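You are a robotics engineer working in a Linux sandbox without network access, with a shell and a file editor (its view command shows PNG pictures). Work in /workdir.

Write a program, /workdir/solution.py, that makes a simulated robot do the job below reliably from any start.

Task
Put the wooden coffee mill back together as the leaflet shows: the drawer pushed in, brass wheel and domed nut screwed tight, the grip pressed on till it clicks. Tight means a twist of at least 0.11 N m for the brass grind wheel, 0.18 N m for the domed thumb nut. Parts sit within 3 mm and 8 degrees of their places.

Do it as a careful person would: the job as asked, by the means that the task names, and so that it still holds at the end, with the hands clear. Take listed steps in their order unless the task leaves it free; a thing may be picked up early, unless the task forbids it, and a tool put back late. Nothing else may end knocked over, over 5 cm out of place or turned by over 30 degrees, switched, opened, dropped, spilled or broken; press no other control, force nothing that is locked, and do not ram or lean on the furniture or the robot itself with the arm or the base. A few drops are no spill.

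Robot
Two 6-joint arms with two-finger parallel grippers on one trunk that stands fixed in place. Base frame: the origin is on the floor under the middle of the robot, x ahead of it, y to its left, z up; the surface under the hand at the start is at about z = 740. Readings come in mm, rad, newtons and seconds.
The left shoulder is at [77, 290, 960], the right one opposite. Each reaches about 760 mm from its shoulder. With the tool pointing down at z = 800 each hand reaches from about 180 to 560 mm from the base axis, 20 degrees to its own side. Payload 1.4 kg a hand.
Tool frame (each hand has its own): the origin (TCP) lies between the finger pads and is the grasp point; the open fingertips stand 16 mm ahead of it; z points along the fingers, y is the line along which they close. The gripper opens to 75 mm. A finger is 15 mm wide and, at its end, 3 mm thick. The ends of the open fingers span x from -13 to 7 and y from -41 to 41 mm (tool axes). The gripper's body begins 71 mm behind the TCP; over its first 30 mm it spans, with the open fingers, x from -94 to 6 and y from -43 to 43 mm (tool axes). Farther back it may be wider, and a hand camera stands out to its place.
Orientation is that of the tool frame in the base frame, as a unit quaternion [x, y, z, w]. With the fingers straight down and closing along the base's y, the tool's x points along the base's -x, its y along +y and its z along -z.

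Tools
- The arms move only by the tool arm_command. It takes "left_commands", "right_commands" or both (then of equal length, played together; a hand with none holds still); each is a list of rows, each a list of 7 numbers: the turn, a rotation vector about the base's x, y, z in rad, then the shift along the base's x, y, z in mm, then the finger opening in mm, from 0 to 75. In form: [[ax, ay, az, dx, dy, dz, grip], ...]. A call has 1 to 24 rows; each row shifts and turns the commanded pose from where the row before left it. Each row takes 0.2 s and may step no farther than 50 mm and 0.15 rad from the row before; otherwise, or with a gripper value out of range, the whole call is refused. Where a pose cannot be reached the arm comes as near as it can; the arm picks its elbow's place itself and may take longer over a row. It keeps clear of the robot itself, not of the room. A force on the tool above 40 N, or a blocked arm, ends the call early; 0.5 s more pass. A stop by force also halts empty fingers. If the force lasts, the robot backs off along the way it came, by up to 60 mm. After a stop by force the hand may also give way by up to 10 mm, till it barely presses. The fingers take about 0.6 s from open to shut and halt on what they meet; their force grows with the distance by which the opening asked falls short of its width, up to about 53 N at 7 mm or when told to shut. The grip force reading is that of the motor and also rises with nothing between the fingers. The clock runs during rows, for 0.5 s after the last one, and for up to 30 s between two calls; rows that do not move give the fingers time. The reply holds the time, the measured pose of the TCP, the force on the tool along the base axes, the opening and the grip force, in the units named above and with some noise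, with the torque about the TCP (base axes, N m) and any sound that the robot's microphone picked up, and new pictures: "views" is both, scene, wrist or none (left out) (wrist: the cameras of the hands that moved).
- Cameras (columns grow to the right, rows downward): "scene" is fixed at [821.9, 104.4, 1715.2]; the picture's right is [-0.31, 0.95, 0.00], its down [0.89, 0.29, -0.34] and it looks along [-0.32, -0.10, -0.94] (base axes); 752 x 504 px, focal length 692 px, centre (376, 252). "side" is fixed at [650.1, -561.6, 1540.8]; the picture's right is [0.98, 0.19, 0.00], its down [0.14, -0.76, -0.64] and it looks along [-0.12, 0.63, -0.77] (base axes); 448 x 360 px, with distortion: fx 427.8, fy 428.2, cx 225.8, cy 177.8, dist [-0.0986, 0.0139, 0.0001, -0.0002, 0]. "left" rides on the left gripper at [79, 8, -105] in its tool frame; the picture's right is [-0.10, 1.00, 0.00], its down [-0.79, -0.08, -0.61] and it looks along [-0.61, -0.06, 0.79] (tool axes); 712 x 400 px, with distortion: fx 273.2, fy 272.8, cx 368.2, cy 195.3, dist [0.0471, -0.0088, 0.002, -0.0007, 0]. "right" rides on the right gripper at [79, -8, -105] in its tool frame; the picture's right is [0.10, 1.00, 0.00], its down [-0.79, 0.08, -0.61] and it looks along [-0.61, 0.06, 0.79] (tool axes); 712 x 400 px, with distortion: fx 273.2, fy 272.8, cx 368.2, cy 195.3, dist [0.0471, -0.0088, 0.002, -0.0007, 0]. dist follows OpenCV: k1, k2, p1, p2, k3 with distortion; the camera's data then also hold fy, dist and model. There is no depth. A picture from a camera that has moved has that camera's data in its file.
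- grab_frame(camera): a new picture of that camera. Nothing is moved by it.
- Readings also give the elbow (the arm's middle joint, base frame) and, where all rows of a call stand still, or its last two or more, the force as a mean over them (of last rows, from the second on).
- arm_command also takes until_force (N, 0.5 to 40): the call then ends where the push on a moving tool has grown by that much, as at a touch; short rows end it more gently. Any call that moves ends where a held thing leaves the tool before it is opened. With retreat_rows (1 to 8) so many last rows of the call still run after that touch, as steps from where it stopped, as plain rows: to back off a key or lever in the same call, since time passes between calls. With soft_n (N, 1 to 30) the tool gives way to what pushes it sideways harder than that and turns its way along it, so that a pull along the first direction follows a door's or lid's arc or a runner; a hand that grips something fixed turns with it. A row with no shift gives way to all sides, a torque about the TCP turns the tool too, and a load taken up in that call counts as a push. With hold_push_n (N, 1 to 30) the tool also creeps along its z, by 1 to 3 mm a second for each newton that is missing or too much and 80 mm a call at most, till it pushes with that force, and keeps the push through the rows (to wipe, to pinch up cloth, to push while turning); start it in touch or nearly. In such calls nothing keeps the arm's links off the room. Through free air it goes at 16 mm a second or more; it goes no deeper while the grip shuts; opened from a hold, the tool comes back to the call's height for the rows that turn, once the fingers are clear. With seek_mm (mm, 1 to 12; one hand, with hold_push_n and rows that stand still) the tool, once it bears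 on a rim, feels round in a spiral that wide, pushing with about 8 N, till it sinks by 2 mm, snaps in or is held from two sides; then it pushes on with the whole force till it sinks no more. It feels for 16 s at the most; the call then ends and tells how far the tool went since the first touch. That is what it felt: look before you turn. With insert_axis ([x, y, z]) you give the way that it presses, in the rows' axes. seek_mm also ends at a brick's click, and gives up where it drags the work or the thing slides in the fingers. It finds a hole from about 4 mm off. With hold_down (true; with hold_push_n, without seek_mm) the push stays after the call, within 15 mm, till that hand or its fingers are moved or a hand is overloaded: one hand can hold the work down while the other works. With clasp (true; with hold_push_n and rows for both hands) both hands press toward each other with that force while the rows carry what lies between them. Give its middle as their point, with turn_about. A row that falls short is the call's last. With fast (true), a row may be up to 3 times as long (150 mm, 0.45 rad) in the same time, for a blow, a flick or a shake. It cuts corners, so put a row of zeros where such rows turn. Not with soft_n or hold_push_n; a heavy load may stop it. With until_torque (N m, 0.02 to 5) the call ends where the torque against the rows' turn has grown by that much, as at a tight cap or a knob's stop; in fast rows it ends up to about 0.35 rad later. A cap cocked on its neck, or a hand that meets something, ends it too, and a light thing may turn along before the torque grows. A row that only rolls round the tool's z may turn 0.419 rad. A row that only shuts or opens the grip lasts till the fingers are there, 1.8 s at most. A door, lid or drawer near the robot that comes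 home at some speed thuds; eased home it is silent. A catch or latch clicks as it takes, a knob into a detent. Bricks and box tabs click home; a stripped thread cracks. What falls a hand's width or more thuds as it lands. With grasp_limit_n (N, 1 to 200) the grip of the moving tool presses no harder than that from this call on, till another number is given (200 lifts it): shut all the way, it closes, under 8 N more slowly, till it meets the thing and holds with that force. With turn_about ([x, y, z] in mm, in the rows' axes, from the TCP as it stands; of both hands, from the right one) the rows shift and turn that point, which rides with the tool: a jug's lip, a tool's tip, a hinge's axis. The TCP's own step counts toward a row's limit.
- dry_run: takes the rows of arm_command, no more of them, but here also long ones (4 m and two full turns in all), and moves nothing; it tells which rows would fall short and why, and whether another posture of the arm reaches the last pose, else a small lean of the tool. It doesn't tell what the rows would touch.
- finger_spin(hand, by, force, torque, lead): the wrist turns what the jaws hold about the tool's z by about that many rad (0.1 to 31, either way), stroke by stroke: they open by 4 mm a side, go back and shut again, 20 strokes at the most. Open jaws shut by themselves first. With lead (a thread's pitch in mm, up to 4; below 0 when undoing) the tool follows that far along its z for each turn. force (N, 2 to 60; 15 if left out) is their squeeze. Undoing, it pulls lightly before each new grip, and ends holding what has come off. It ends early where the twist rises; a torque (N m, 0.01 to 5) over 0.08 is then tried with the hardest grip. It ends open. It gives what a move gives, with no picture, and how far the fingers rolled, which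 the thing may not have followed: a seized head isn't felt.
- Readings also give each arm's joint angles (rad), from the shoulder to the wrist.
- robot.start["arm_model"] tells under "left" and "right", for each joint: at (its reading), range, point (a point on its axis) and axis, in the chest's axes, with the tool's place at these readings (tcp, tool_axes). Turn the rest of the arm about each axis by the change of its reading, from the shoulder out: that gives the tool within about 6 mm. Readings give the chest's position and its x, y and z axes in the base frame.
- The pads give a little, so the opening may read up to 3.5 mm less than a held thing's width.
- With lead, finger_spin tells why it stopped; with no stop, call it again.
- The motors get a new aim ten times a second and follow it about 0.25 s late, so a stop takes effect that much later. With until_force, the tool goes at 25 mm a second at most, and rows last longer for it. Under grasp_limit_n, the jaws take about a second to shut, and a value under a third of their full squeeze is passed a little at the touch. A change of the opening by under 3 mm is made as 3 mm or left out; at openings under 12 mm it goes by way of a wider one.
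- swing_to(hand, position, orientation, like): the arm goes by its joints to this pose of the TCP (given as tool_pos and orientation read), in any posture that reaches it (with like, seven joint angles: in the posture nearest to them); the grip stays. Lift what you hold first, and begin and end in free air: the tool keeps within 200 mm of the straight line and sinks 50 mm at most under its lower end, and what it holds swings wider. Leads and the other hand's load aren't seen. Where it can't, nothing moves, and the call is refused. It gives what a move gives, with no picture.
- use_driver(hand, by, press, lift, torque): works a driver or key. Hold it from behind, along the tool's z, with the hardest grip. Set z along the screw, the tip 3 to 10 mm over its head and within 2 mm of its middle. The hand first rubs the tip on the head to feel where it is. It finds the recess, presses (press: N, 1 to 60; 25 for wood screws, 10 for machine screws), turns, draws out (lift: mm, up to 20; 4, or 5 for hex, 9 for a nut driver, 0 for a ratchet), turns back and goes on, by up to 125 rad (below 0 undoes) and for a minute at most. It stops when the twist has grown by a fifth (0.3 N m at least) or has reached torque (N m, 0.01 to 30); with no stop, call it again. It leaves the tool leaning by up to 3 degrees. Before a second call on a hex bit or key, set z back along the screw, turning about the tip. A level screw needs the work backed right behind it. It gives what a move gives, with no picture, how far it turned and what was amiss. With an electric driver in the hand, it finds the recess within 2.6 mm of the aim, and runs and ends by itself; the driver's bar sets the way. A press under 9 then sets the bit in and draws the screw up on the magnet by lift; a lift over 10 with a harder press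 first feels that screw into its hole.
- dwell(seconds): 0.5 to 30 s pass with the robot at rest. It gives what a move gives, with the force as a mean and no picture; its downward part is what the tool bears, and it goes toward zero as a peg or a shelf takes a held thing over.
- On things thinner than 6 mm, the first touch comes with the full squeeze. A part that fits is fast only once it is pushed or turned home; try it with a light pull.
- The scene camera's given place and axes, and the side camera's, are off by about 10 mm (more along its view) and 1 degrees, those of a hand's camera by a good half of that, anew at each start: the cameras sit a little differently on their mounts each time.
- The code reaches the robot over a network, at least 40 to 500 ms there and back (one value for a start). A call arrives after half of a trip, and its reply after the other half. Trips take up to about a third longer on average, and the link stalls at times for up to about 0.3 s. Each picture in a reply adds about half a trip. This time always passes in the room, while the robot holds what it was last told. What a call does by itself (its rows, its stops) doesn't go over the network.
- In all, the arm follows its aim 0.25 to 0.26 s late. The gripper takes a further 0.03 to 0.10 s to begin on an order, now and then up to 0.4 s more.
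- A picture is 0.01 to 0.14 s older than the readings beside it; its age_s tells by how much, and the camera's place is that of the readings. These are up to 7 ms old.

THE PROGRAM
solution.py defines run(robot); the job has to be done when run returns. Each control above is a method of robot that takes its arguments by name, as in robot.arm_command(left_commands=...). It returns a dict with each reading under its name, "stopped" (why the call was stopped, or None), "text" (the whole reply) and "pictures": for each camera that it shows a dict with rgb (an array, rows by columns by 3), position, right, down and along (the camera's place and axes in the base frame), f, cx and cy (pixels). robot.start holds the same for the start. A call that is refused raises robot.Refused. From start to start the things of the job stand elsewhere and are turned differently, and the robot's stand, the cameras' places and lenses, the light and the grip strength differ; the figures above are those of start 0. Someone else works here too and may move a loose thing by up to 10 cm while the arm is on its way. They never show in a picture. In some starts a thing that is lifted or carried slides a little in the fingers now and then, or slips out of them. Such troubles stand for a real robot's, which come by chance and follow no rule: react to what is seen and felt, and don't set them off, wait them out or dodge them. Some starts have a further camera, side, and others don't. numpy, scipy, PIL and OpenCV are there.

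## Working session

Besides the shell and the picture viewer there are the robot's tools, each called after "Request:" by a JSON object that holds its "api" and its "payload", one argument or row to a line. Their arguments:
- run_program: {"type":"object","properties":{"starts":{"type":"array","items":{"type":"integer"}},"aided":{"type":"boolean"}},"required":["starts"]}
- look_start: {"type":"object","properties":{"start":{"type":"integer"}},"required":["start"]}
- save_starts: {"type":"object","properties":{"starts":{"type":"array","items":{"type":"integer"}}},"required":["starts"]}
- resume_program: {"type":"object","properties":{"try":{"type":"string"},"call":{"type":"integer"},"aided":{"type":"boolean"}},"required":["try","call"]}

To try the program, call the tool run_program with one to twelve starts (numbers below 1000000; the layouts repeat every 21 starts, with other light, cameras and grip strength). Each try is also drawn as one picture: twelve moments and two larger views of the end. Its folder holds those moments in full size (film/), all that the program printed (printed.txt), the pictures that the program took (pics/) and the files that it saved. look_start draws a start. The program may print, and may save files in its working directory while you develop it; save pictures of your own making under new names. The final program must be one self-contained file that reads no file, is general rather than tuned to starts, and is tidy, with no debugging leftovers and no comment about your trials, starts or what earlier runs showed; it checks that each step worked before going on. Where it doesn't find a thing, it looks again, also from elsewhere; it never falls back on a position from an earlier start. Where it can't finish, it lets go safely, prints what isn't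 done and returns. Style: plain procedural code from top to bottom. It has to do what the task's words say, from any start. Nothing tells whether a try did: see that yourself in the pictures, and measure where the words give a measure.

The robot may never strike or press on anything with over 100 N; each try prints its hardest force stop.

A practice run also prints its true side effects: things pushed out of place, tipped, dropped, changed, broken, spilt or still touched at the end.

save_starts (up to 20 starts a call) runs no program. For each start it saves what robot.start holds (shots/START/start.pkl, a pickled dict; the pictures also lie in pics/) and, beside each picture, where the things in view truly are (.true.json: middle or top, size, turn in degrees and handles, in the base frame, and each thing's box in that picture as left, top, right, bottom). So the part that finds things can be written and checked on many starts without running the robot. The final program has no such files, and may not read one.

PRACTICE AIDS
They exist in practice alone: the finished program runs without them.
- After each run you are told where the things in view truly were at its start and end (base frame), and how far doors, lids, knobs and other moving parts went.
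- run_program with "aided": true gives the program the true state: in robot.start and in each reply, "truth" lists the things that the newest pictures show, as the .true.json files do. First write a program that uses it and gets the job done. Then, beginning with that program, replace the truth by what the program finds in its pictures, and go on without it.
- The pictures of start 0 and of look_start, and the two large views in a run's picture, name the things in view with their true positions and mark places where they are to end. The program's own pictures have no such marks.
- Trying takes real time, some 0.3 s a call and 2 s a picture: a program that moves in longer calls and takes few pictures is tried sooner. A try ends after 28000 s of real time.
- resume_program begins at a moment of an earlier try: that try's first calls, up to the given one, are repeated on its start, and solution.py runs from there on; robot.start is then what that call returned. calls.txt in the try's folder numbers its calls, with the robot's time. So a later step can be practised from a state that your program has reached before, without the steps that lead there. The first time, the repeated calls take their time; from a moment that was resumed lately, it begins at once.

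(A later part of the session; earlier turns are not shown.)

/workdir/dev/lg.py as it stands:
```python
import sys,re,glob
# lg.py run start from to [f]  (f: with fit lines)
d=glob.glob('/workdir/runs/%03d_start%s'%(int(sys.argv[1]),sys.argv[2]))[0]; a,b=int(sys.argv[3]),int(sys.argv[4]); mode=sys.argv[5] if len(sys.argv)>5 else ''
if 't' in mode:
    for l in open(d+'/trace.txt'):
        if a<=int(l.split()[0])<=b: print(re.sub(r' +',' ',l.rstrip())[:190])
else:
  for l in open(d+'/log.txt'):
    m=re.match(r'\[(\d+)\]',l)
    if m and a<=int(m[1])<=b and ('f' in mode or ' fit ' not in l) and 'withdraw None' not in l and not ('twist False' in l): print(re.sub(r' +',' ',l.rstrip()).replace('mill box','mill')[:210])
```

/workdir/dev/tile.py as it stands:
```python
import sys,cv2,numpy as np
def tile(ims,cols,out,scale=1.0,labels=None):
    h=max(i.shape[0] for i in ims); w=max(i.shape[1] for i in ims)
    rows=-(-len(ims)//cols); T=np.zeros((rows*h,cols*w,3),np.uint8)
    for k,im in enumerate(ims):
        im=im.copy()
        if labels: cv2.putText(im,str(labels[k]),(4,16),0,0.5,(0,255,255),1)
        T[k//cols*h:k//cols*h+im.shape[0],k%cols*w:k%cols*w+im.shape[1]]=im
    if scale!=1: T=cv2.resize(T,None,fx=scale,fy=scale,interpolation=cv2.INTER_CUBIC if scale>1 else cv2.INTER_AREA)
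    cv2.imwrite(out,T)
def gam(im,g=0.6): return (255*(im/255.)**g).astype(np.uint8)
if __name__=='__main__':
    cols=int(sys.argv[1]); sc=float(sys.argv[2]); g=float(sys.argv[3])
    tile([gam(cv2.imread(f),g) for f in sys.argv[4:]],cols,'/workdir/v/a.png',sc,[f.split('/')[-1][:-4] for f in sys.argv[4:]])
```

Request:
{"api": "run_program", "payload": {
  "starts": [39,21,22,24,26,27,29,30,31,34],
  "aided": true
}}

```text
start 39: the program ran to its end; ended at 551 s after 232 calls; force stops 0; side effects: moulin drawer is still touched; picture: runs/053_start39/film.png
truly, at the start (base frame, mm): table mill box middle [455.0, 8.0, 835.0], turned 84.0 degrees; cone burr middle [606.0, -44.0, 753.0], turned 65.0 degrees; ring burr middle [450.0, -113.0, 750.0], turned 92.0 degrees; white sleeve middle [534.0, -182.0, 751.0], turned 77.0 degrees; green hopper middle [442.0, -228.0, 764.0], turned 79.0 degrees; red lock ring middle [407.0, 204.0, 744.0], turned 111.0 degrees; black crank middle [511.0, 188.0, 751.0], turned 72.0 degrees; grounds tray middle [711.0, -83.0, 759.0], turned 10.0 degrees; brass grind wheel middle [431.0, 126.0, 746.0], turned 59.0 degrees; domed thumb nut middle [705.0, 9.0, 751.0], turned 127.0 degrees; wooden crank grip middle [631.0, 97.0, 759.0], turned 76.0 degrees; leaflet middle [261.0, -10.0, 873.0], turned 90.0 degrees; leaflet middle [261.0, -620.0, 873.0], turned 90.0 degrees; blue clock rim middle [490.0, -415.0, 749.0], turned 90.0 degrees; tide clock case middle [515.0, -620.0, 760.0], turned 90.0 degrees
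truly, at the end (base frame, mm): table mill box middle [484.0, 25.0, 835.0], turned 13.0 degrees; cone burr middle [606.0, -44.0, 753.0], turned 65.0 degrees; ring burr middle [450.0, -113.0, 750.0], turned 92.0 degrees; white sleeve middle [534.0, -182.0, 751.0], turned 77.0 degrees; green hopper middle [442.0, -228.0, 764.0], turned 79.0 degrees; red lock ring middle [407.0, 204.0, 744.0], turned 111.0 degrees; black crank middle [511.0, 188.0, 751.0], turned 72.0 degrees; grounds tray middle [712.0, -142.0, 760.0], turned -32.0 degrees; brass grind wheel middle [431.0, 126.0, 746.0], turned 59.0 degrees; domed thumb nut middle [705.0, 9.0, 751.0], turned 127.0 degrees; wooden crank grip middle [631.0, 97.0, 759.0], turned 76.0 degrees; red clock hand middle [634.0, -393.0, 746.0], turned 160.0 degrees; cell cradle middle [645.0, -485.0, 747.0], turned 90.0 degrees; clock cell middle [644.0, -485.0, 755.0], turned 90.0 degrees; blue clock rim middle [490.0, -415.0, 749.0], turned 90.0 degrees; deck board middle [380.0, 730.0, 747.0], turned -180.0 degrees
Trying again, as the drawer does not go into its slot.
   [165] STOP stopped in row 15 (right hand): the held thing left the tool; the commanded pose is now the measured one
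Trying again, as the drawer slipped out of the fingers.
Trying again, as the fingers have missed the drawer.
Trying again, as the fingers have missed the drawer.
Trying again, as the fingers have missed the drawer.
FAILED in drawer 232 ion.py", line 1697, in take
    shut_on(hand, name, width)
    ~~~~~~~^^^^^^^^^^^^^^^^^^^
  File "solution.py", line 2275, in g
    r=f(*a,**k)
  File "solution.py", line 1682, in shut_on
    raise Trouble(f"the fingers have missed the {name}")
<run_path>.Trouble: the fingers have missed the drawer

start 21: the program ran to its end; ended at 2337 s after 844 calls; force stops 0; side effects: none; picture: runs/053_start21/film.png
truly, at the start (base frame, mm): table mill box middle [503.0, -16.0, 835.0], turned 102.0 degrees; cone burr middle [523.0, -135.0, 753.0], turned 94.0 degrees; ring burr middle [442.0, -133.0, 750.0], turned 84.0 degrees; white sleeve middle [674.0, -105.0, 751.0], turned 97.0 degrees; green hopper middle [447.0, -230.0, 764.0], turned 93.0 degrees; red lock ring middle [395.0, 284.0, 744.0], turned 73.0 degrees; black crank middle [516.0, 160.0, 751.0], turned 61.0 degrees; grounds tray middle [744.0, -86.0, 759.0], turned -12.0 degrees; brass grind wheel middle [427.0, 97.0, 746.0], turned 78.0 degrees; domed thumb nut middle [619.0, -1.0, 751.0], turned 74.0 degrees; wooden crank grip middle [489.0, 257.0, 759.0], turned 98.0 degrees; leaflet middle [271.0, 70.0, 873.0], turned 78.0 degrees; blue clock rim middle [490.0, -415.0, 749.0], turned 90.0 degrees; leaflet middle [261.0, -620.0, 873.0], turned 90.0 degrees; red clock hand middle [634.0, -393.0, 746.0], turned 160.0 degrees
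truly, at the end (base frame, mm): table mill box middle [501.0, -17.0, 835.0], turned 101.0 degrees; cone burr middle [502.0, -16.0, 838.0], turned 98.0 degrees; ring burr middle [502.0, -17.0, 835.0], turned 100.0 degrees; white sleeve middle [501.0, -16.0, 862.0], turned 116.0 degrees; green hopper middle [502.0, -16.0, 855.0], turned 103.0 degrees; red lock ring middle [501.0, -17.0, 897.0], turned 111.0 degrees; black crank middle [494.0, 20.0, 912.0], turned 101.0 degrees; grounds tray middle [522.0, -13.0, 773.0], turned 101.0 degrees; brass grind wheel middle [501.0, -17.0, 887.0], turned 159.0 degrees; domed thumb nut middle [501.0, -17.0, 928.0], turned 12.0 degrees; wooden crank grip middle [487.0, 60.0, 927.0], turned 83.0 degrees; blue clock rim middle [490.0, -415.0, 749.0], turned 90.0 degrees; leaflet middle [261.0, -620.0, 873.0], turned 90.0 degrees; red clock hand middle [634.0, -393.0, 746.0], turned 160.0 degrees; tide clock case middle [515.0, -620.0, 760.0], turned 90.0 degrees; clock cell middle [644.0, -485.0, 755.0], turned 90.0 degrees
The domed nut is not seen on the table.
Trying again, as the drawer cannot be taken that way.
The domed nut is not seen on the table.
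The domed nut is not seen on the table.
Trying again, as the cone burr is not where it was.
Trying again, as the right hand finds no place to watch from.
   [674] STOP stopped in row 3 (right hand): the held thing left the tool; the commanded pose is now the measured one
Trying again, as the domed nut slipped out of the fingers.
DONE 844

start 22: the program ran to its end; ended at 1656 s after 651 calls; force stops 0; side effects: none; picture: runs/053_start22/film.png
truly, at the start (base frame, mm): table mill box middle [524.0, -15.0, 835.0], turned 87.0 degrees; cone burr middle [518.0, -150.0, 753.0], turned 118.0 degrees; ring burr middle [438.0, -157.0, 750.0], turned 74.0 degrees; white sleeve middle [528.0, -219.0, 751.0], turned 88.0 degrees; green hopper middle [437.0, -252.0, 764.0], turned 90.0 degrees; red lock ring middle [446.0, 145.0, 744.0], turned 80.0 degrees; black crank middle [547.0, 153.0, 751.0], turned 66.0 degrees; grounds tray middle [655.0, -159.0, 759.0], turned 21.0 degrees; brass grind wheel middle [458.0, 93.0, 746.0], turned 105.0 degrees; domed thumb nut middle [679.0, 117.0, 751.0], turned 68.0 degrees; wooden crank grip middle [734.0, 121.0, 759.0], turned 99.0 degrees; leaflet middle [269.0, 2.0, 873.0], turned 88.0 degrees; deck board middle [380.0, 730.0, 747.0], turned 180.0 degrees; blue clock rim middle [490.0, -415.0, 749.0], turned 90.0 degrees
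truly, at the end (base frame, mm): table mill box middle [523.0, -13.0, 835.0], turned 85.0 degrees; cone burr middle [523.0, -13.0, 838.0], turned 140.0 degrees; ring burr middle [524.0, -13.0, 835.0], turned 104.0 degrees; white sleeve middle [524.0, -13.0, 862.0], turned 130.0 degrees; green hopper middle [524.0, -13.0, 855.0], turned 86.0 degrees; red lock ring middle [523.0, -14.0, 897.0], turned 82.0 degrees; black crank middle [525.0, 25.0, 912.0], turned 87.0 degrees; grounds tray middle [544.0, -16.0, 773.0], turned 84.0 degrees; brass grind wheel middle [523.0, -13.0, 887.0], turned 160.0 degrees; domed thumb nut middle [523.0, -13.0, 928.0], turned 65.0 degrees; wooden crank grip middle [526.0, 65.0, 928.0], turned 93.0 degrees; blue clock rim middle [490.0, -415.0, 749.0], turned 90.0 degrees; leaflet middle [261.0, -620.0, 873.0], turned 90.0 degrees; red clock hand middle [633.0, -393.0, 746.0], turned 160.0 degrees; tide clock case middle [515.0, -620.0, 760.0], turned 90.0 degrees; clock cell middle [644.0, -485.0, 755.0], turned 90.0 degrees
DONE 651

start 24: the program ran to its end; ended at 2469 s after 875 calls; force stops 0; side effects: none; picture: runs/053_start24/film.png
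truly, at the start (base frame, mm): table mill box middle [500.0, -14.0, 835.0], turned 84.0 degrees; cone burr middle [608.0, -64.0, 753.0], turned 64.0 degrees; ring burr middle [473.0, -151.0, 750.0], turned 81.0 degrees; white sleeve middle [514.0, -216.0, 751.0], turned 65.0 degrees; green hopper middle [440.0, -246.0, 764.0], turned 99.0 degrees; red lock ring middle [519.0, 233.0, 744.0], turned 82.0 degrees; black crank middle [564.0, 133.0, 751.0], turned 102.0 degrees; grounds tray middle [743.0, -79.0, 759.0], turned 8.0 degrees; brass grind wheel middle [404.0, 91.0, 746.0], turned 96.0 degrees; domed thumb nut middle [624.0, 44.0, 751.0], turned 70.0 degrees; wooden crank grip middle [502.0, 105.0, 759.0], turned 50.0 degrees; leaflet middle [270.0, 9.0, 873.0], turned 89.0 degrees; blue clock rim middle [490.0, -415.0, 749.0], turned 90.0 degrees; deck board middle [380.0, 730.0, 747.0], turned 180.0 degrees
truly, at the end (base frame, mm): table mill box middle [497.0, -15.0, 835.0], turned 82.0 degrees; cone burr middle [497.0, -15.0, 838.0], turned 53.0 degrees; ring burr middle [497.0, -15.0, 835.0], turned 68.0 degrees; white sleeve middle [498.0, -15.0, 862.0], turned 78.0 degrees; green hopper middle [497.0, -15.0, 855.0], turned 82.0 degrees; red lock ring middle [497.0, -15.0, 897.0], turned 54.0 degrees; black crank middle [500.0, 23.0, 912.0], turned 85.0 degrees; grounds tray middle [518.0, -18.0, 773.0], turned 82.0 degrees; brass grind wheel middle [497.0, -15.0, 887.0], turned 163.0 degrees; domed thumb nut middle [497.0, -15.0, 928.0], turned 71.0 degrees; wooden crank grip middle [504.0, 63.0, 927.0], turned 67.0 degrees; blue clock rim middle [490.0, -415.0, 749.0], turned 90.0 degrees; leaflet middle [261.0, -620.0, 873.0], turned 90.0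 degrees; red clock hand middle [633.0, -393.0, 746.0], turned 160.0 degrees; tide clock case middle [515.0, -620.0, 760.0], turned 90.0 degrees; clock cell middle [644.0, -485.0, 755.0], turned 90.0 degrees
Trying again, as there is no room to put the drawer in.
Trying again, as the crank is not seen in the fingers.
Trying again, as the domed nut does not go on.
   [659] STOP stopped in row 7 (left hand): the held thing left the tool; the commanded pose is now the measured one
Trying again, as the domed nut slipped out of the fingers.
   [775] STOP stopped in row 21 (right hand): the held thing left the tool; the commanded pose is now the measured one
Trying again, as the fingers have slid off the domed nut.
Trying again, as the fingers have slid off the domed nut.
DONE 875

start 26: the program ran to its end; ended at 656 s after 293 calls; force stops 0; side effects: none; picture: runs/053_start26/film.png
truly, at the start (base frame, mm): table mill box middle [484.0, -11.0, 835.0], turned 79.0 degrees; cone burr middle [610.0, -86.0, 753.0], turned 124.0 degrees; ring burr middle [456.0, -158.0, 750.0], turned 98.0 degrees; white sleeve middle [576.0, -138.0, 751.0], turned 95.0 degrees; green hopper middle [455.0, -261.0, 764.0], turned 76.0 degrees; red lock ring middle [553.0, 112.0, 744.0], turned 104.0 degrees; black crank middle [487.0, 161.0, 751.0], turned 94.0 degrees; grounds tray middle [650.0, -213.0, 759.0], turned -17.0 degrees; brass grind wheel middle [420.0, 111.0, 746.0], turned 88.0 degrees; domed thumb nut middle [566.0, 163.0, 751.0], turned 64.0 degrees; wooden crank grip middle [543.0, 216.0, 759.0], turned 121.0 degrees; leaflet middle [275.0, 5.0, 873.0], turned 93.0 degrees; deck board middle [380.0, 730.0, 747.0], turned 180.0 degrees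; blue clock rim middle [490.0, -415.0, 749.0], turned 90.0 degrees
truly, at the end (base frame, mm): table mill box middle [457.0, 5.0, 835.0], turned 82.0 degrees; cone burr middle [457.0, 5.0, 838.0], turned 146.0 degrees; ring burr middle [457.0, 5.0, 835.0], turned 111.0 degrees; white sleeve middle [457.0, 5.0, 862.0], turned 116.0 degrees; green hopper middle [432.0, -239.0, 774.0], turned 84.0 degrees; red lock ring middle [553.0, 112.0, 744.0], turned 104.0 degrees; black crank middle [487.0, 161.0, 751.0], turned 94.0 degrees; grounds tray middle [478.0, 3.0, 773.0], turned 82.0 degrees; brass grind wheel middle [420.0, 111.0, 746.0], turned 88.0 degrees; domed thumb nut middle [566.0, 163.0, 751.0], turned 64.0 degrees; wooden crank grip middle [543.0, 216.0, 759.0], turned 121.0 degrees; blue clock rim middle [490.0, -415.0, 749.0], turned 90.0 degrees; leaflet middle [261.0, -620.0, 873.0], turned 90.0 degrees; red clock hand middle [633.0, -393.0, 746.0], turned 160.0 degrees; tide clock case middle [515.0, -620.0, 760.0], turned 90.0 degrees; clock cell middle [644.0, -485.0, 755.0], turned 90.0 degrees
   [263] STOP stopped in row 4 (right hand): the held thing left the tool; the commanded pose is now the measured one
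Trying again, as the hopper slipped out of the fingers.
Trying again, as the right arm finds no free way.
Trying again, as the right arm finds no free way.
Trying again, as the right arm finds no free way.
Trying again, as the right arm finds no free way.
FAILED in hopper 293 ^^^^^^^^^^^^
  File "solution.py", line 934, in travel
    corners = route(hand, link_joints(hand, tool), margin, options.get("opening", gap_of(hand)))
  File "solution.py", line 837, in route
    raise Trouble(f"the {hand} arm finds no free way")
<run_path>.Trouble: the right arm finds no free way

start 27: the program ran to its end; ended at 1686 s after 646 calls; force stops 0; side effects: none; picture: runs/053_start27/film.png
truly, at the start (base frame, mm): table mill box middle [461.0, -7.0, 835.0], turned 98.0 degrees; cone burr middle [646.0, -55.0, 753.0], turned 68.0 degrees; ring burr middle [422.0, -164.0, 750.0], turned 85.0 degrees; white sleeve middle [519.0, -127.0, 751.0], turned 76.0 degrees; green hopper middle [454.0, -255.0, 764.0], turned 80.0 degrees; red lock ring middle [439.0, 229.0, 744.0], turned 94.0 degrees; black crank middle [550.0, 141.0, 751.0], turned 56.0 degrees; grounds tray middle [647.0, -232.0, 759.0], turned 39.0 degrees; brass grind wheel middle [453.0, 137.0, 746.0], turned 73.0 degrees; domed thumb nut middle [603.0, 62.0, 751.0], turned 64.0 degrees; wooden crank grip middle [627.0, 218.0, 759.0], turned 115.0 degrees; leaflet middle [261.0, -620.0, 873.0], turned 90.0 degrees; blue clock rim middle [490.0, -415.0, 749.0], turned 90.0 degrees; deck board middle [380.0, 730.0, 747.0], turned 180.0 degrees; tide clock case middle [515.0, -620.0, 760.0], turned 90.0 degrees; clock cell middle [644.0, -485.0, 755.0], turned 90.0 degrees
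truly, at the end (base frame, mm): table mill box middle [461.0, -7.0, 835.0], turned 96.0 degrees; cone burr middle [460.0, -6.0, 838.0], turned 65.0 degrees; ring burr middle [460.0, -7.0, 835.0], turned 87.0 degrees; white sleeve middle [461.0, -7.0, 862.0], turned 93.0 degrees; green hopper middle [461.0, -7.0, 855.0], turned 96.0 degrees; red lock ring middle [461.0, -7.0, 897.0], turned 69.0 degrees; black crank middle [456.0, 31.0, 912.0], turned 97.0 degrees; grounds tray middle [481.0, -5.0, 773.0], turned 96.0 degrees; brass grind wheel middle [461.0, -7.0, 887.0], turned 78.0 degrees; domed thumb nut middle [461.0, -7.0, 928.0], turned 64.0 degrees; wooden crank grip middle [451.0, 71.0, 927.0], turned 96.0 degrees; blue clock rim middle [490.0, -415.0, 749.0], turned 90.0 degrees; leaflet middle [261.0, -620.0, 873.0], turned 90.0 degrees; red clock hand middle [633.0, -393.0, 746.0], turned 160.0 degrees; tide clock case middle [515.0, -620.0, 760.0], turned 90.0 degrees; clock cell middle [644.0, -485.0, 755.0], turned 90.0 degrees
Trying again, as the brass wheel is not where it was.
DONE 646

start 29: the program ran to its end; ended at 2109 s after 801 calls; force stops 0; side effects: none; picture: runs/053_start29/film.png
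truly, at the start (base frame, mm): table mill box middle [500.0, -17.0, 835.0], turned 100.0 degrees; cone burr middle [529.0, -148.0, 753.0], turned 98.0 degrees; ring burr middle [430.0, -129.0, 750.0], turned 88.0 degrees; white sleeve middle [559.0, -245.0, 751.0], turned 108.0 degrees; green hopper middle [461.0, -235.0, 764.0], turned 81.0 degrees; red lock ring middle [492.0, 211.0, 744.0], turned 86.0 degrees; black crank middle [546.0, 149.0, 751.0], turned 74.0 degrees; grounds tray middle [694.0, -115.0, 759.0], turned -14.0 degrees; brass grind wheel middle [423.0, 137.0, 746.0], turned 83.0 degrees; domed thumb nut middle [655.0, 151.0, 751.0], turned 104.0 degrees; wooden crank grip middle [612.0, 253.0, 759.0], turned 116.0 degrees; leaflet middle [261.0, -620.0, 873.0], turned 90.0 degrees; blue clock rim middle [490.0, -415.0, 749.0], turned 90.0 degrees; deck board middle [380.0, 730.0, 747.0], turned 180.0 degrees; tide clock case middle [515.0, -620.0, 760.0], turned 90.0 degrees; clock cell middle [644.0, -485.0, 755.0], turned 90.0 degrees
truly, at the end (base frame, mm): table mill box middle [496.0, -19.0, 835.0], turned 99.0 degrees; cone burr middle [496.0, -20.0, 838.0], turned 98.0 degrees; ring burr middle [496.0, -19.0, 835.0], turned 69.0 degrees; white sleeve middle [496.0, -19.0, 862.0], turned 126.0 degrees; green hopper middle [495.0, -19.0, 855.0], turned 128.0 degrees; red lock ring middle [496.0, -20.0, 897.0], turned 42.0 degrees; black crank middle [489.0, 18.0, 912.0], turned 99.0 degrees; grounds tray middle [517.0, -16.0, 773.0], turned 99.0 degrees; brass grind wheel middle [496.0, -19.0, 887.0], turned 57.0 degrees; domed thumb nut middle [496.0, -19.0, 928.0], turned 91.0 degrees; wooden crank grip middle [483.0, 58.0,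 928.0], turned 90.0 degrees; blue clock rim middle [490.0, -415.0, 749.0], turned 90.0 degrees; leaflet middle [261.0, -620.0, 873.0], turned 90.0 degrees; tide clock case middle [515.0, -620.0, 760.0], turned 90.0 degrees; red clock hand middle [633.0, -393.0, 746.0], turned 160.0 degrees; clock cell middle [644.0, -485.0, 755.0], turned 90.0 degrees
Trying again, as the fingers have slid off the brass wheel.
Trying again, as the right arm was stopped on its way.
Trying again, as the domed nut does not go on.
DONE 801

start 30: the program ran to its end; ended at 2070 s after 860 calls; force stops 0; side effects: none; picture: runs/053_start30/film.png
truly, at the start (base frame, mm): table mill box middle [483.0, -19.0, 835.0], turned 82.0 degrees; cone burr middle [612.0, -36.0, 753.0], turned 112.0 degrees; ring burr middle [439.0, -134.0, 750.0], turned 74.0 degrees; white sleeve middle [565.0, -184.0, 751.0], turned 92.0 degrees; green hopper middle [471.0, -228.0, 764.0], turned 83.0 degrees; red lock ring middle [440.0, 207.0, 744.0], turned 82.0 degrees; black crank middle [504.0, 142.0, 751.0], turned 98.0 degrees; grounds tray middle [644.0, -218.0, 759.0], turned 28.0 degrees; brass grind wheel middle [426.0, 112.0, 746.0], turned 100.0 degrees; domed thumb nut middle [693.0, 45.0, 751.0], turned 114.0 degrees; wooden crank grip middle [567.0, 108.0, 759.0], turned 73.0 degrees; leaflet middle [278.0, -26.0, 873.0], turned 87.0 degrees; leaflet middle [261.0, -620.0, 873.0], turned 90.0 degrees; blue clock rim middle [490.0, -415.0, 749.0], turned 90.0 degrees; tide clock case middle [515.0, -620.0, 760.0], turned 90.0 degrees
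truly, at the end (base frame, mm): table mill box middle [468.0, -16.0, 835.0], turned 83.0 degrees; cone burr middle [468.0, -16.0, 838.0], turned 103.0 degrees; ring burr middle [468.0, -16.0, 835.0], turned 28.0 degrees; white sleeve middle [467.0, -16.0, 862.0], turned 134.0 degrees; green hopper middle [468.0, -17.0, 855.0], turned 84.0 degrees; red lock ring middle [468.0, -17.0, 897.0], turned 43.0 degrees; black crank middle [473.0, 21.0, 912.0], turned 82.0 degrees; grounds tray middle [488.0, -19.0, 773.0], turned 83.0 degrees; brass grind wheel middle [468.0, -16.0, 887.0], turned 137.0 degrees; domed thumb nut middle [468.0, -16.0, 928.0], turned 90.0 degrees; wooden crank grip middle [479.0, 61.0, 927.0], turned 61.0 degrees; blue clock rim middle [490.0, -415.0, 749.0], turned 90.0 degrees; leaflet middle [261.0, -620.0, 873.0], turned 90.0 degrees; red clock hand middle [633.0, -393.0, 746.0], turned 160.0 degrees; tide clock case middle [515.0, -620.0, 760.0], turned 90.0 degrees; clock cell middle [644.0, -485.0, 755.0], turned 90.0 degrees
Trying again, as the brass wheel is not where it was.
Trying again, as the brass wheel is not where it was.
DONE 860

start 31: the program ran to its end; ended at 1630 s after 631 calls; force stops 0; side effects: none; picture: runs/053_start31/film.png
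truly, at the start (base frame, mm): table mill box middle [529.0, -2.0, 835.0], turned 101.0 degrees; cone burr middle [493.0, -127.0, 753.0], turned 94.0 degrees; ring burr middle [435.0, -148.0, 750.0], turned 78.0 degrees; white sleeve middle [557.0, -231.0, 751.0], turned 117.0 degrees; green hopper middle [444.0, -238.0, 764.0], turned 93.0 degrees; red lock ring middle [449.0, 195.0, 744.0], turned 72.0 degrees; black crank middle [531.0, 158.0, 751.0], turned 63.0 degrees; grounds tray middle [714.0, -161.0, 759.0], turned -15.0 degrees; brass grind wheel middle [426.0, 119.0, 746.0], turned 105.0 degrees; domed thumb nut middle [642.0, 97.0, 751.0], turned 60.0 degrees; wooden crank grip middle [513.0, 285.0, 759.0], turned 72.0 degrees; leaflet middle [286.0, -4.0, 873.0], turned 90.0 degrees; leaflet middle [261.0, -620.0, 873.0], turned 90.0 degrees; blue clock rim middle [490.0, -415.0, 749.0], turned 90.0 degrees; tide clock case middle [515.0, -620.0, 760.0], turned 90.0 degrees; clock cell middle [644.0, -485.0, 755.0], turned 90.0 degrees
truly, at the end (base frame, mm): table mill box middle [527.0, -2.0, 835.0], turned 100.0 degrees; cone burr middle [527.0, -2.0, 838.0], turned 100.0 degrees; ring burr middle [528.0, -2.0, 835.0], turned 118.0 degrees; white sleeve middle [528.0, -1.0, 862.0], turned 127.0 degrees; green hopper middle [528.0, -1.0, 855.0], turned 102.0 degrees; red lock ring middle [527.0, -2.0, 897.0], turned 40.0 degrees; black crank middle [519.0, 35.0, 912.0], turned 102.0 degrees; grounds tray middle [548.0, 2.0, 773.0], turned 99.0 degrees; brass grind wheel middle [527.0, -2.0, 887.0], turned 155.0 degrees; domed thumb nut middle [527.0, -2.0, 928.0], turned 59.0 degrees; wooden crank grip middle [510.0, 75.0, 927.0], turned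 51.0 degrees; blue clock rim middle [490.0, -415.0, 749.0], turned 90.0 degrees; leaflet middle [261.0, -620.0, 873.0], turned 90.0 degrees; red clock hand middle [633.0, -393.0, 746.0], turned 160.0 degrees; clock cell middle [644.0, -485.0, 755.0], turned 90.0 degrees; tide clock case middle [515.0, -620.0, 760.0], turned 90.0 degrees
DONE 631

start 34: the program ran to its end; ended at 1808 s after 725 calls; force stops 0; side effects: none; picture: runs/053_start34/film.png
truly, at the start (base frame, mm): table mill box middle [451.0, 3.0, 835.0], turned 79.0 degrees; cone burr middle [550.0, -118.0, 753.0], turned 114.0 degrees; ring burr middle [462.0, -121.0, 750.0], turned 72.0 degrees; white sleeve middle [508.0, -208.0, 751.0], turned 72.0 degrees; green hopper middle [418.0, -241.0, 764.0], turned 86.0 degrees; red lock ring middle [482.0, 211.0, 744.0], turned 112.0 degrees; black crank middle [527.0, 186.0, 751.0], turned 90.0 degrees; grounds tray middle [751.0, -80.0, 759.0], turned 13.0 degrees; brass grind wheel middle [400.0, 143.0, 746.0], turned 83.0 degrees; domed thumb nut middle [633.0, 20.0, 751.0], turned 63.0 degrees; wooden crank grip middle [723.0, 72.0, 759.0], turned 104.0 degrees; leaflet middle [261.0, -10.0, 873.0], turned 90.0 degrees; blue clock rim middle [490.0, -415.0, 749.0], turned 90.0 degrees
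truly, at the end (base frame, mm): table mill box middle [451.0, 3.0, 835.0], turned 79.0 degrees; cone burr middle [452.0, 3.0, 838.0], turned 80.0 degrees; ring burr middle [452.0, 3.0, 835.0], turned 16.0 degrees; white sleeve middle [452.0, 3.0, 862.0], turned 110.0 degrees; green hopper middle [452.0, 3.0, 855.0], turned 79.0 degrees; red lock ring middle [451.0, 2.0, 897.0], turned 68.0 degrees; black crank middle [458.0, 40.0, 912.0], turned 78.0 degrees; grounds tray middle [471.0, -2.0, 773.0], turned 79.0 degrees; brass grind wheel middle [451.0, 3.0, 887.0], turned 124.0 degrees; domed thumb nut middle [451.0, 3.0, 928.0], turned 89.0 degrees; wooden crank grip middle [467.0, 79.0, 928.0], turned 103.0 degrees; blue clock rim middle [490.0, -415.0, 749.0], turned 90.0 degrees; leaflet middle [261.0, -620.0, 873.0], turned 90.0 degrees; tide clock case middle [515.0, -620.0, 760.0], turned 90.0 degrees; red clock hand middle [634.0, -393.0, 746.0], turned 160.0 degrees; clock cell middle [644.0, -485.0, 755.0], turned 90.0 degrees
Trying again, as the cone burr is not where it was.
   [283] STOP stopped in row 4 (right hand): the held thing left the tool; the commanded pose is now the measured one
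Trying again, as the hopper slipped out of the fingers.
   [458] STOP stopped in row 8 (left hand): the held thing left the tool; the commanded pose is now the measured one
Trying again, as the lock ring slipped out of the fingers.
Trying again, as the lock ring is not where it was.
DONE 725
```

```bash
cd /workdir/dev; python3 lg.py 53 39 78 232 | cut -c1-190
```

```text
[78] CK cal call 78 t 174.7 cpu 42
[79] shift [30. 15.] -72
[83] shut at [70.4 0.2 71.7]
[98] shifted [ 0.7 -0.4] 1.0 TRUE mill [0. 0. 0.] yaw 0.0 tilt 0 | mill [484. 25.] 13.0 0
[98] take drawer right hd 12 p 55 [ 723.1 -108.2 740. ] lean 0 cpu 57
[104] shut at [21. 14.7 23. ]
[106] took drawer gap 29.2
[112] drawer [ 0.1 -141.7 24.6] yaw 0.8 lean 7.3 TRUE drawer [ 3.1 -143.4 23. ] yaw 0.0 tilt 1 | mill [484. 25.] 13.0 0
[118] unsettled [1.9 0.5 2.2]
[123] drawer [ 6.4 -127.8 20. ] yaw -4.6 lean 4.3 TRUE drawer [ 5.1 -127.7 14. ] yaw -4.0 tilt 8 | mill [484. 25.] 13.0 0
[128] drawer [ -0.5 -140.9 26.3] yaw 1.0 lean 3.3 TRUE drawer [ -0.9 -140.3 23. ] yaw 1.0 tilt 4 | mill [484. 25.] 13.0 0
[137] drawer [ 3.3 -128.2 17.4] yaw -3.8 lean 1.6 TRUE drawer [ 4.1 -127.5 14. ] yaw -4.0 tilt 2 | mill [484. 25.] 13.0 0
[142] drawer [ 0.8 -140.5 26.9] yaw 0.6 lean 0.5 TRUE drawer [ 0.7 -140.8 26. ] yaw 0.0 tilt 1 | mill [484. 25.] 13.0 0
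[150] drawer [ 1.6 -128.2 17.5] yaw -3.8 lean 1.7 TRUE drawer [ 3.1 -127.3 14. ] yaw -4.0 tilt 2 | mill [484. 25.] 13.0 0
[155] drawer [ 0.6 -141.5 27.2] yaw 0.3 lean 0.3 TRUE drawer [ 1.6 -141. 26. ] yaw 0.0 tilt 1 | mill [484. 25.] 13.0 0
[163] drawer [ -0.7 -126.9 15.3] yaw -2.1 lean 1.1 TRUE drawer [ -0.9 -126.2 14. ] yaw -2.0 tilt 1 | mill [484. 25.] 13.0 0
[164] PRINT Trying again, as the drawer does not go into its slot.
[165] PRINT [165] STOP stopped in row 15 (right hand): the held thing left the tool; the commanded pose is now the measured one
[165] STOP stopped in row 15 (right hand): the held thing left the tool; the commanded pose is now the measured one
[165] EXTRA {'heard': 'thud'}
[165] PRINT Trying again, as the drawer slipped out of the fingers.
[167] overlook
[176] overlook
[185] cands drawer 1 | 0.45 0.80 [ 719. -147.] 0 | 0.41 0.71 [ 718. -147.] 176 | 0.30 0.60 [ 730. -128.] 0 | 0.26 0.57 [ 728. -126.] 176
[185] cands drawer 8 | 0.47 0.80 [ 719. -147.] 0 | 0.44 0.80 [ 719. -147.] 0 | 0.44 0.80 [ 719. -147.] 0 | 0.41 0.80 [ 719. -147.] 0
[190] cands drawer 2 | 0.33 0.69 [ 719. -147.] 0 | 0.27 0.69 [ 719. -147.] 0 | 0.24 0.65 [ 719. -148.] 176 | 0.22 0.61 [ 720. -148.] 176
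[191] examined drawer True [ 719.5 -147.2 759. ] 0 TRUE [711.0, -146.0, 759.0] tilt 0 yaw -31.0
[191] no regrasp drawer
[191] fetch drawer right hd 59 p 46 jaw -17 to [ 677.1 -219.3 740. ] cpu 121
[191] take drawer right hd 59 p 46 jaw -17 [ 707.5 -167.6 740. ] lean 0 cpu 121
[199] unsettled [ 0.4 1.4 -0. ]
[199] shut at [29. 4.1 7.4]
[200] PRINT Trying again, as the fingers have missed the drawer.
[204] no regrasp drawer
[204] fetch drawer right hd 59 p 46 jaw -17 to [ 676.7 -219.9 740. ] cpu 127
[204] take drawer right hd 59 p 46 jaw -17 [ 707.2 -168.2 740. ] lean 0 cpu 127
[209] shut at [27.3 4.9 7.8]
[210] PRINT Trying again, as the fingers have missed the drawer.
[214] no regrasp drawer
[214] fetch drawer right hd 59 p 46 jaw -17 to [ 676.8 -219. 740. ] cpu 132
[214] take drawer right hd 59 p 46 jaw -17 [ 707.3 -167.3 740. ] lean 0 cpu 132
[221] shut at [26.9 4.5 8.7]
[222] PRINT Trying again, as the fingers have missed the drawer.
[226] no regrasp drawer
[226] fetch drawer right hd 59 p 46 jaw -17 to [ 676.4 -217.4 740. ] cpu 138
[226] take drawer right hd 59 p 46 jaw -17 [ 706.9 -165.7 740. ] lean 0 cpu 138
[231] shut at [27.4 4.8 8.4]
[232] PRINT FAILED in drawer 232 ion.py", line 1697, in take
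[232] rss 272 cpu 138.051540151
```

```bash
cd /workdir/dev; python3 lg.py 53 39 99 165 t | cut -c1-150 | head -40;  python3 lg.py 53 39 199 200 t; ls ../runs/053_start39/ov_*c1[12]*; python3 tile.py 2 0.55 1 ../runs/053_start39/ov_*c112*right* ../runs/053_start39/ov_*c12[23]*right* ../runs/053_start39/ov_*c16[23]*
```

```text
99 follow travel r 22 t 241.9 [ 720.1 -125. 813.9] hd 11 p 55 lag [ 0.3 -1.7 3.7] 0.2 F [-0.4 0.5 1.1] gap 42.9 0.1
101 follow glide r 8 t 244.7 [ 715.8 -124.8 774.2] hd 10 p 55 lag [ 0.4 -0.5 2.8] 0.3 F [-5.2 -1.9 0.4] gap 42.9 0.1
102 follow glide r 4 t 246.2 [ 718.9 -125.5 774.1] hd 10 p 55 lag [ 1.1 -0.6 3.5] 0.3 F [-0.2 -0.6 -0.1] gap 42.9 0.2
103 settle g r 2 t 247.2 [ 717.9 -124.5 772.4] hd 10 p 55 lag [ 1.8 -0.6 3.4] 0.5 F [0.7 0.2 1.5] gap 42.9 0.0
104 settle g r 2 t 248.3 [ 717.3 -124.6 771.5] hd 10 p 55 lag [ 2.3 -0.3 2.8] 0.8 F [1.3 0. 0.3] gap 42.9 0.1
105 shut_on g r 3 t 249.7 [ 717. -123.7 771.5] hd 10 p 55 lag [2.1 0.2 2.7] 0.7 F [0.8 0.1 0.2] gap 28.9 50.9
106 follow glide r 9 t 252.2 [ 718. -124. 811.8] hd 10 p 55 lag [ -4.7 -1. -13.2] 1.9 F [-2.2 0.1 -0.2] gap 29.2 50.6
107 follow travel r 21 t 257.1 [ 793. -250.2 1013.4] hd -3 p 80 lag [ -1. 0.2 -13. ] 1.9 F [-0.4 -0.6 -1. ] gap 28.9 51.5
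108 follow travel r 23 t 262.4 [ 524. -135.5 822.8] hd 12 p 56 lag [-0.9 -4. -4.7] 1.1 F [-0.4 1. -2.8] gap 28.9 50.8
109 follow glide r 9 t 264.8 [ 521.5 -130.3 797.9] hd 13 p 56 lag [-2.3 -0.1 -3.1] 0.8 F [ 0.3 0. -0.7] gap 28.9 50.8
113 settle g r 7 t 267.7 [ 517.6 -126.7 794.7] hd 12 p 63 lag [-0.8 -1.5 -1.2] 1.0 F [ 0.6 -0.8 -0.1] gap 28.9 51.2
114 settle g r 2 t 268.7 [ 515.3 -125.1 791.4] hd 12 p 63 lag [-1.2 -1.6 -2. ] 0.6 F [ 0.6 -0.5 -0.9] gap 28.9 50.8
115 settle g r 2 t 269.8 [ 516.6 -121.9 791. ] hd 12 p 63 lag [-1.4 -1.4 -0.6] 0.3 F [ 0.1 -0.3 0.2] gap 28.9 50.9
116 settle g r 2 t 270.8 [ 518. -120.7 790.8] hd 12 p 63 lag [1.4 1. 2.1] 0.2 F [-0.8 0.5 -0.8] gap 28.9 50.9
117 settle g r 2 t 271.9 [ 517.6 -121.8 790.4] hd 12 p 63 lag [2.6 1.8 3.2] 0.5 F [ 1.3 -0.4 0.1] gap 28.9 50.7
118 settle g r 2 t 272.9 [ 517.4 -122.6 790.5] hd 12 p 63 lag [3.9 2.5 4.7] 0.8 F [0.3 0.9 0.5] gap 28.9 50.6
119 follow glide r 9 t 275.4 [ 516.6 -117.7 791.4] hd 11 p 63 lag [-1.7 -6.5 -3. ] 1.1 F [-0.5 -1.7 -0.2] gap 28.9 50.4
120 follow glide r 8 t 277.6 [ 516.8 -114.8 792.9] hd 8 p 63 lag [ 2. -19.2 -0.7] 3.9 F [-0.9 -3.9 1.6] gap 28.9 50.7
124 follow glide r 10 t 281.1 [ 520.2 -128.2 791.8] hd 13 p 60 lag [-3.3 -1.4 -8.1] 1.2 F [-0.6 0.1 -1. ] gap 28.9 50.9
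125 follow glide r 6 t 282.9 [ 516.7 -131.2 800. ] hd 13 p 59 lag [-3.6 -1. -5.7] 0.9 F [ 0. 0.4 -0.3] gap 28.9 51.4
129 settle g r 4 t 285.1 [ 519.2 -127.6 797.3] hd 12 p 57 lag [-2.3 -2.9 -1.1] 0.5 F [-0.6 -0.8 -1.7] gap 28.9 50.5
130 settle g r 2 t 286.2 [ 517.8 -126.1 793. ] hd 12 p 56 lag [-2.3 -3.3 -2.1] 0.8 F [ 0.3 -0.3 0.5] gap 28.9 50.8
131 settle g r 2 t 287.2 [ 517.6 -124.6 789.5] hd 12 p 56 lag [-1.4 -2.8 -2.1] 0.8 F [-0.5 -1.1 0.3] gap 28.9 51.1
132 settle g r 2 t 288.3 [ 517.1 -123.4 789.6] hd 12 p 56 lag [-1.7 -2.7 -3.5] 1.1 F [ 0.9 -0.8 0.1] gap 28.9 51.2
133 follow glide r 7 t 290.3 [ 518.1 -117.4 792.4] hd 11 p 56 lag [-2.1 -5.6 -3.6] 1.4 F [-0.2 -1.2 0. ] gap 28.9 51.2
134 follow glide r 8 t 292.6 [ 517.8 -114.4 792.1] hd 9 p 57 lag [ 1.4 -18.1 -2.8] 3.3 F [-1.1 -3.5 1.7] gap 28.9 51.4
138 follow glide r 10 t 296.1 [ 517.7 -127. 792.8] hd 12 p 56 lag [-4.8 -0.4 -5.6] 1.8 F [ 0.3 -1. -1.2] gap 28.9 50.9
139 follow glide r 7 t 298.1 [ 519.2 -130.3 800.9] hd 12 p 57 lag [-3.8 -1.1 -6.2] 1.2 F [ 0.2 0.3 -0.9] gap 28.9 50.5
143 settle g r 3 t 300.2 [ 519.4 -126.6 799.2] hd 12 p 56 lag [-3. -2.4 -0.5] 0.9 F [-0.7 0. 0.2] gap 28.9 51.5
144 settle g r 3 t 301.4 [ 517.8 -125. 792.8] hd 12 p 56 lag [-2.6 -2.2 -1.8] 0.9 F [ 0.4 -0.5 0.2] gap 28.9 50.8
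145 settle g r 2 t 302.5 [ 517. -123.4 790.6] hd 12 p 56 lag [-2.2 -2.1 -1.1] 0.9 F [-0.7 0.1 -1.1] gap 28.9 51.7
146 follow glide r 7 t 304.6 [ 517. -116.6 792. ] hd 11 p 56 lag [-2.6 -5.5 -3.4] 1.3 F [-0.2 -1.3 0.3] gap 28.9 51.5
147 follow glide r 8 t 306.8 [ 516.9 -114.7 792.5] hd 9 p 56 lag [ 0.8 -18.5 -2.5] 3.5 F [-0.5 -3.5 1.1] gap 28.9 50.7
151 follow glide r 10 t 310.3 [ 519.2 -128.1 792.9] hd 13 p 56 lag [-4.1 -0.8 -5.7] 1.3 F [ 0.1 0.2 -0.9] gap 28.9 50.9
152 follow glide r 7 t 312.3 [ 519.9 -130.4 801.4] hd 12 p 56 lag [-5.1 -1.4 -7.2] 1.6 F [-0.6 0.5 -0.7] gap 28.9 51.5
156 settle g r 4 t 314.6 [ 519.7 -124.4 798.3] hd 12 p 57 lag [-2. -0.9 -0.7] 1.1 F [-0.5 0.2 -0.9] gap 28.9 50.9
157 settle g r 2 t 315.7 [ 519.2 -124.5 794.2] hd 12 p 57 lag [-0.6 -0.5 -0.6] 0.9 F [-1.4 -0.5 -0.4] gap 28.9 51.2
158 settle g r 3 t 316.9 [ 516.6 -123.2 789.5] hd 12 p 56 lag [-0.9 -1.6 -1.1] 0.7 F [ 0.6 0.1 -0.4] gap 28.9 51.4
159 follow glide r 7 t 319.0 [ 515.4 -116.3 789.9] hd 12 p 56 lag [-4.7 -5.9 -5.9] 2.0 F [-0.4 -1.4 0.3] gap 28.9 51.0
160 follow glide r 8 t 321.2 [ 513.5 -114.7 790.3] hd 10 p 56 lag [ -3.4 -19.4 -5.2] 3.7 F [-5. -7.3 4.8] gap 28.9 51.1
199 settle g r 7 t 451.1 [ 711.4 -153.5 767.3] hd 59 p 46 jaw -16 lag [ 0.9 1.4 -0.8] 0.3 F [-0.5 0.7 0.3] gap 65.9 0.1
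200 shut_on g r 8 t 453.6 [ 711.4 -153.7 768.3] hd 59 p 46 jaw -16 lag [0.9 1.4 0.2] 0.1 F [-0.5 0.1 -0.7] gap 59.9 51.1
../runs/053_start39/ov_011_c111_box_right.jpg
../runs/053_start39/ov_012_c111_box_scene.jpg
../runs/053_start39/ov_013_c122_box_right.jpg
../runs/053_start39/ov_014_c122_box_scene.jpg
../runs/053_start39/ov_015_c127_box_right.jpg
../runs/053_start39/ov_016_c127_box_scene.jpg[ WARN:0@0.017] global loadsave.cpp:275 findDecoder imread_('../runs/053_start39/ov_*c112*right*'): can't open/read file: check file path/integrity
Traceback (most recent call last):
  File "/workdir/dev/tile.py", line 14, in <module>
    tile([gam(cv2.imread(f),g) for f in sys.argv[4:]],cols,'/workdir/v/a.png',sc,[f.split('/')[-1][:-4] for f in sys.argv[4:]])
          ~~~^^^^^^^^^^^^^^^^^
  File "/workdir/dev/tile.py", line 11, in gam
    def gam(im,g=0.6): return (255*(im/255.)**g).astype(np.uint8)
                                    ~~^~~~~
TypeError: unsupported operand type(s) for /: 'NoneType' and 'float'
```

View /workdir/v/a.png

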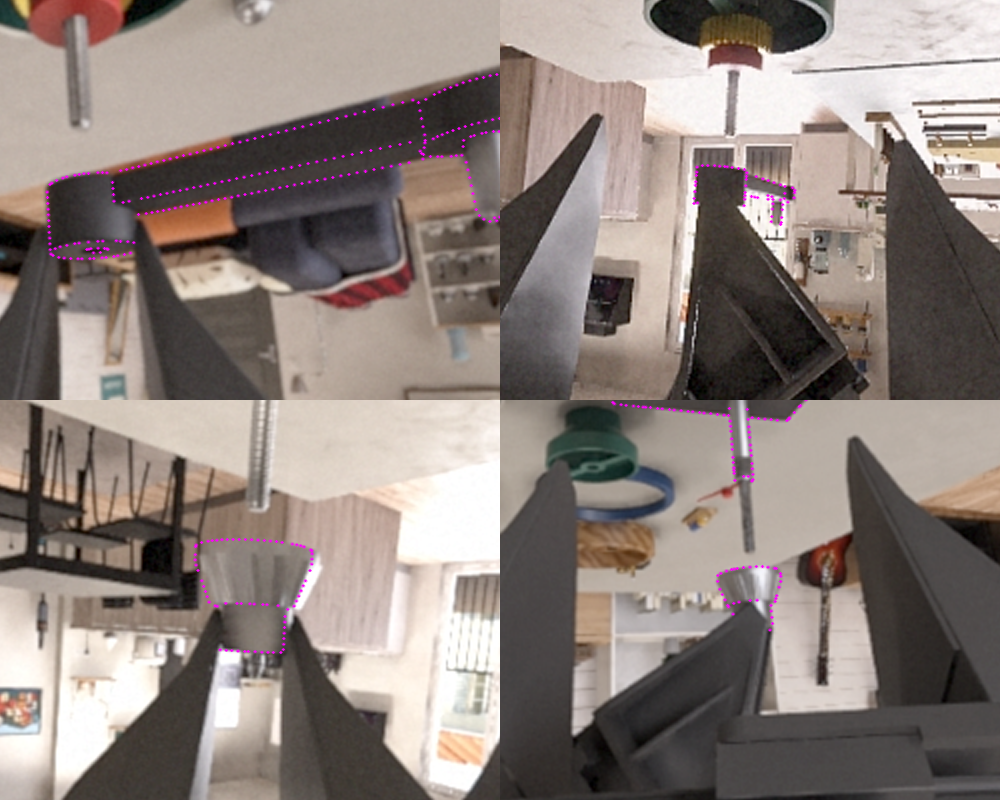

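```bash
cd /workdir/dev; R=../runs/053_start39; python3 tile.py 2 0.6 1 $R/ov_*c111*right* $R/ov_*c122*right* $R/ov_*c154*right* $R/ov_*c162*right*; python3 lg.py 53 39 107 164 f | grep fit | cut -c1-150
```

```text
[111] fit 2 mill 0.49/1120 d[ 0.8 2.3 -0.8] 0.4 drawer 0.70/390 d[-0.8 0.5 -2.9] 7.6
[122] fit 2 mill 0.52/1026 d[-3. 0. -0.1] 1.1 drawer 0.68/347 d[ 1.5 0.7 -0.5] 4.1
[127] fit 2 mill 0.58/1060 d[ 0.6 -1.5 -0.3] 0.5 drawer 0.81/410 d[-0.7 0.1 -0.2] 3.2
[136] fit 2 mill 0.51/1005 d[-0.3 1.7 0.2] 0.3 drawer 0.80/330 d[ 0.7 -0.3 -0.1] 0.6
[141] fit 2 mill 0.54/1079 d[ 0. -1.6 0. ] 0.4 drawer 0.80/406 d[-0.9 0.1 0.2] 0.6
[149] fit 2 mill 0.52/1002 d[-0.2 1.4 0.3] 0.4 drawer 0.80/343 d[ 0.2 -0.4 -0.2] 0.4
[154] fit 2 mill 0.54/1089 d[ 0. -1. -0.4] 0.3 drawer 0.82/405 d[-0.4 0.2 0.2] 0.3
[162] fit 2 mill 0.57/976 d[-0. 1.2 0.1] 0.1 drawer 0.82/358 d[ 1.5 0.6 -0.3] 1.4
```

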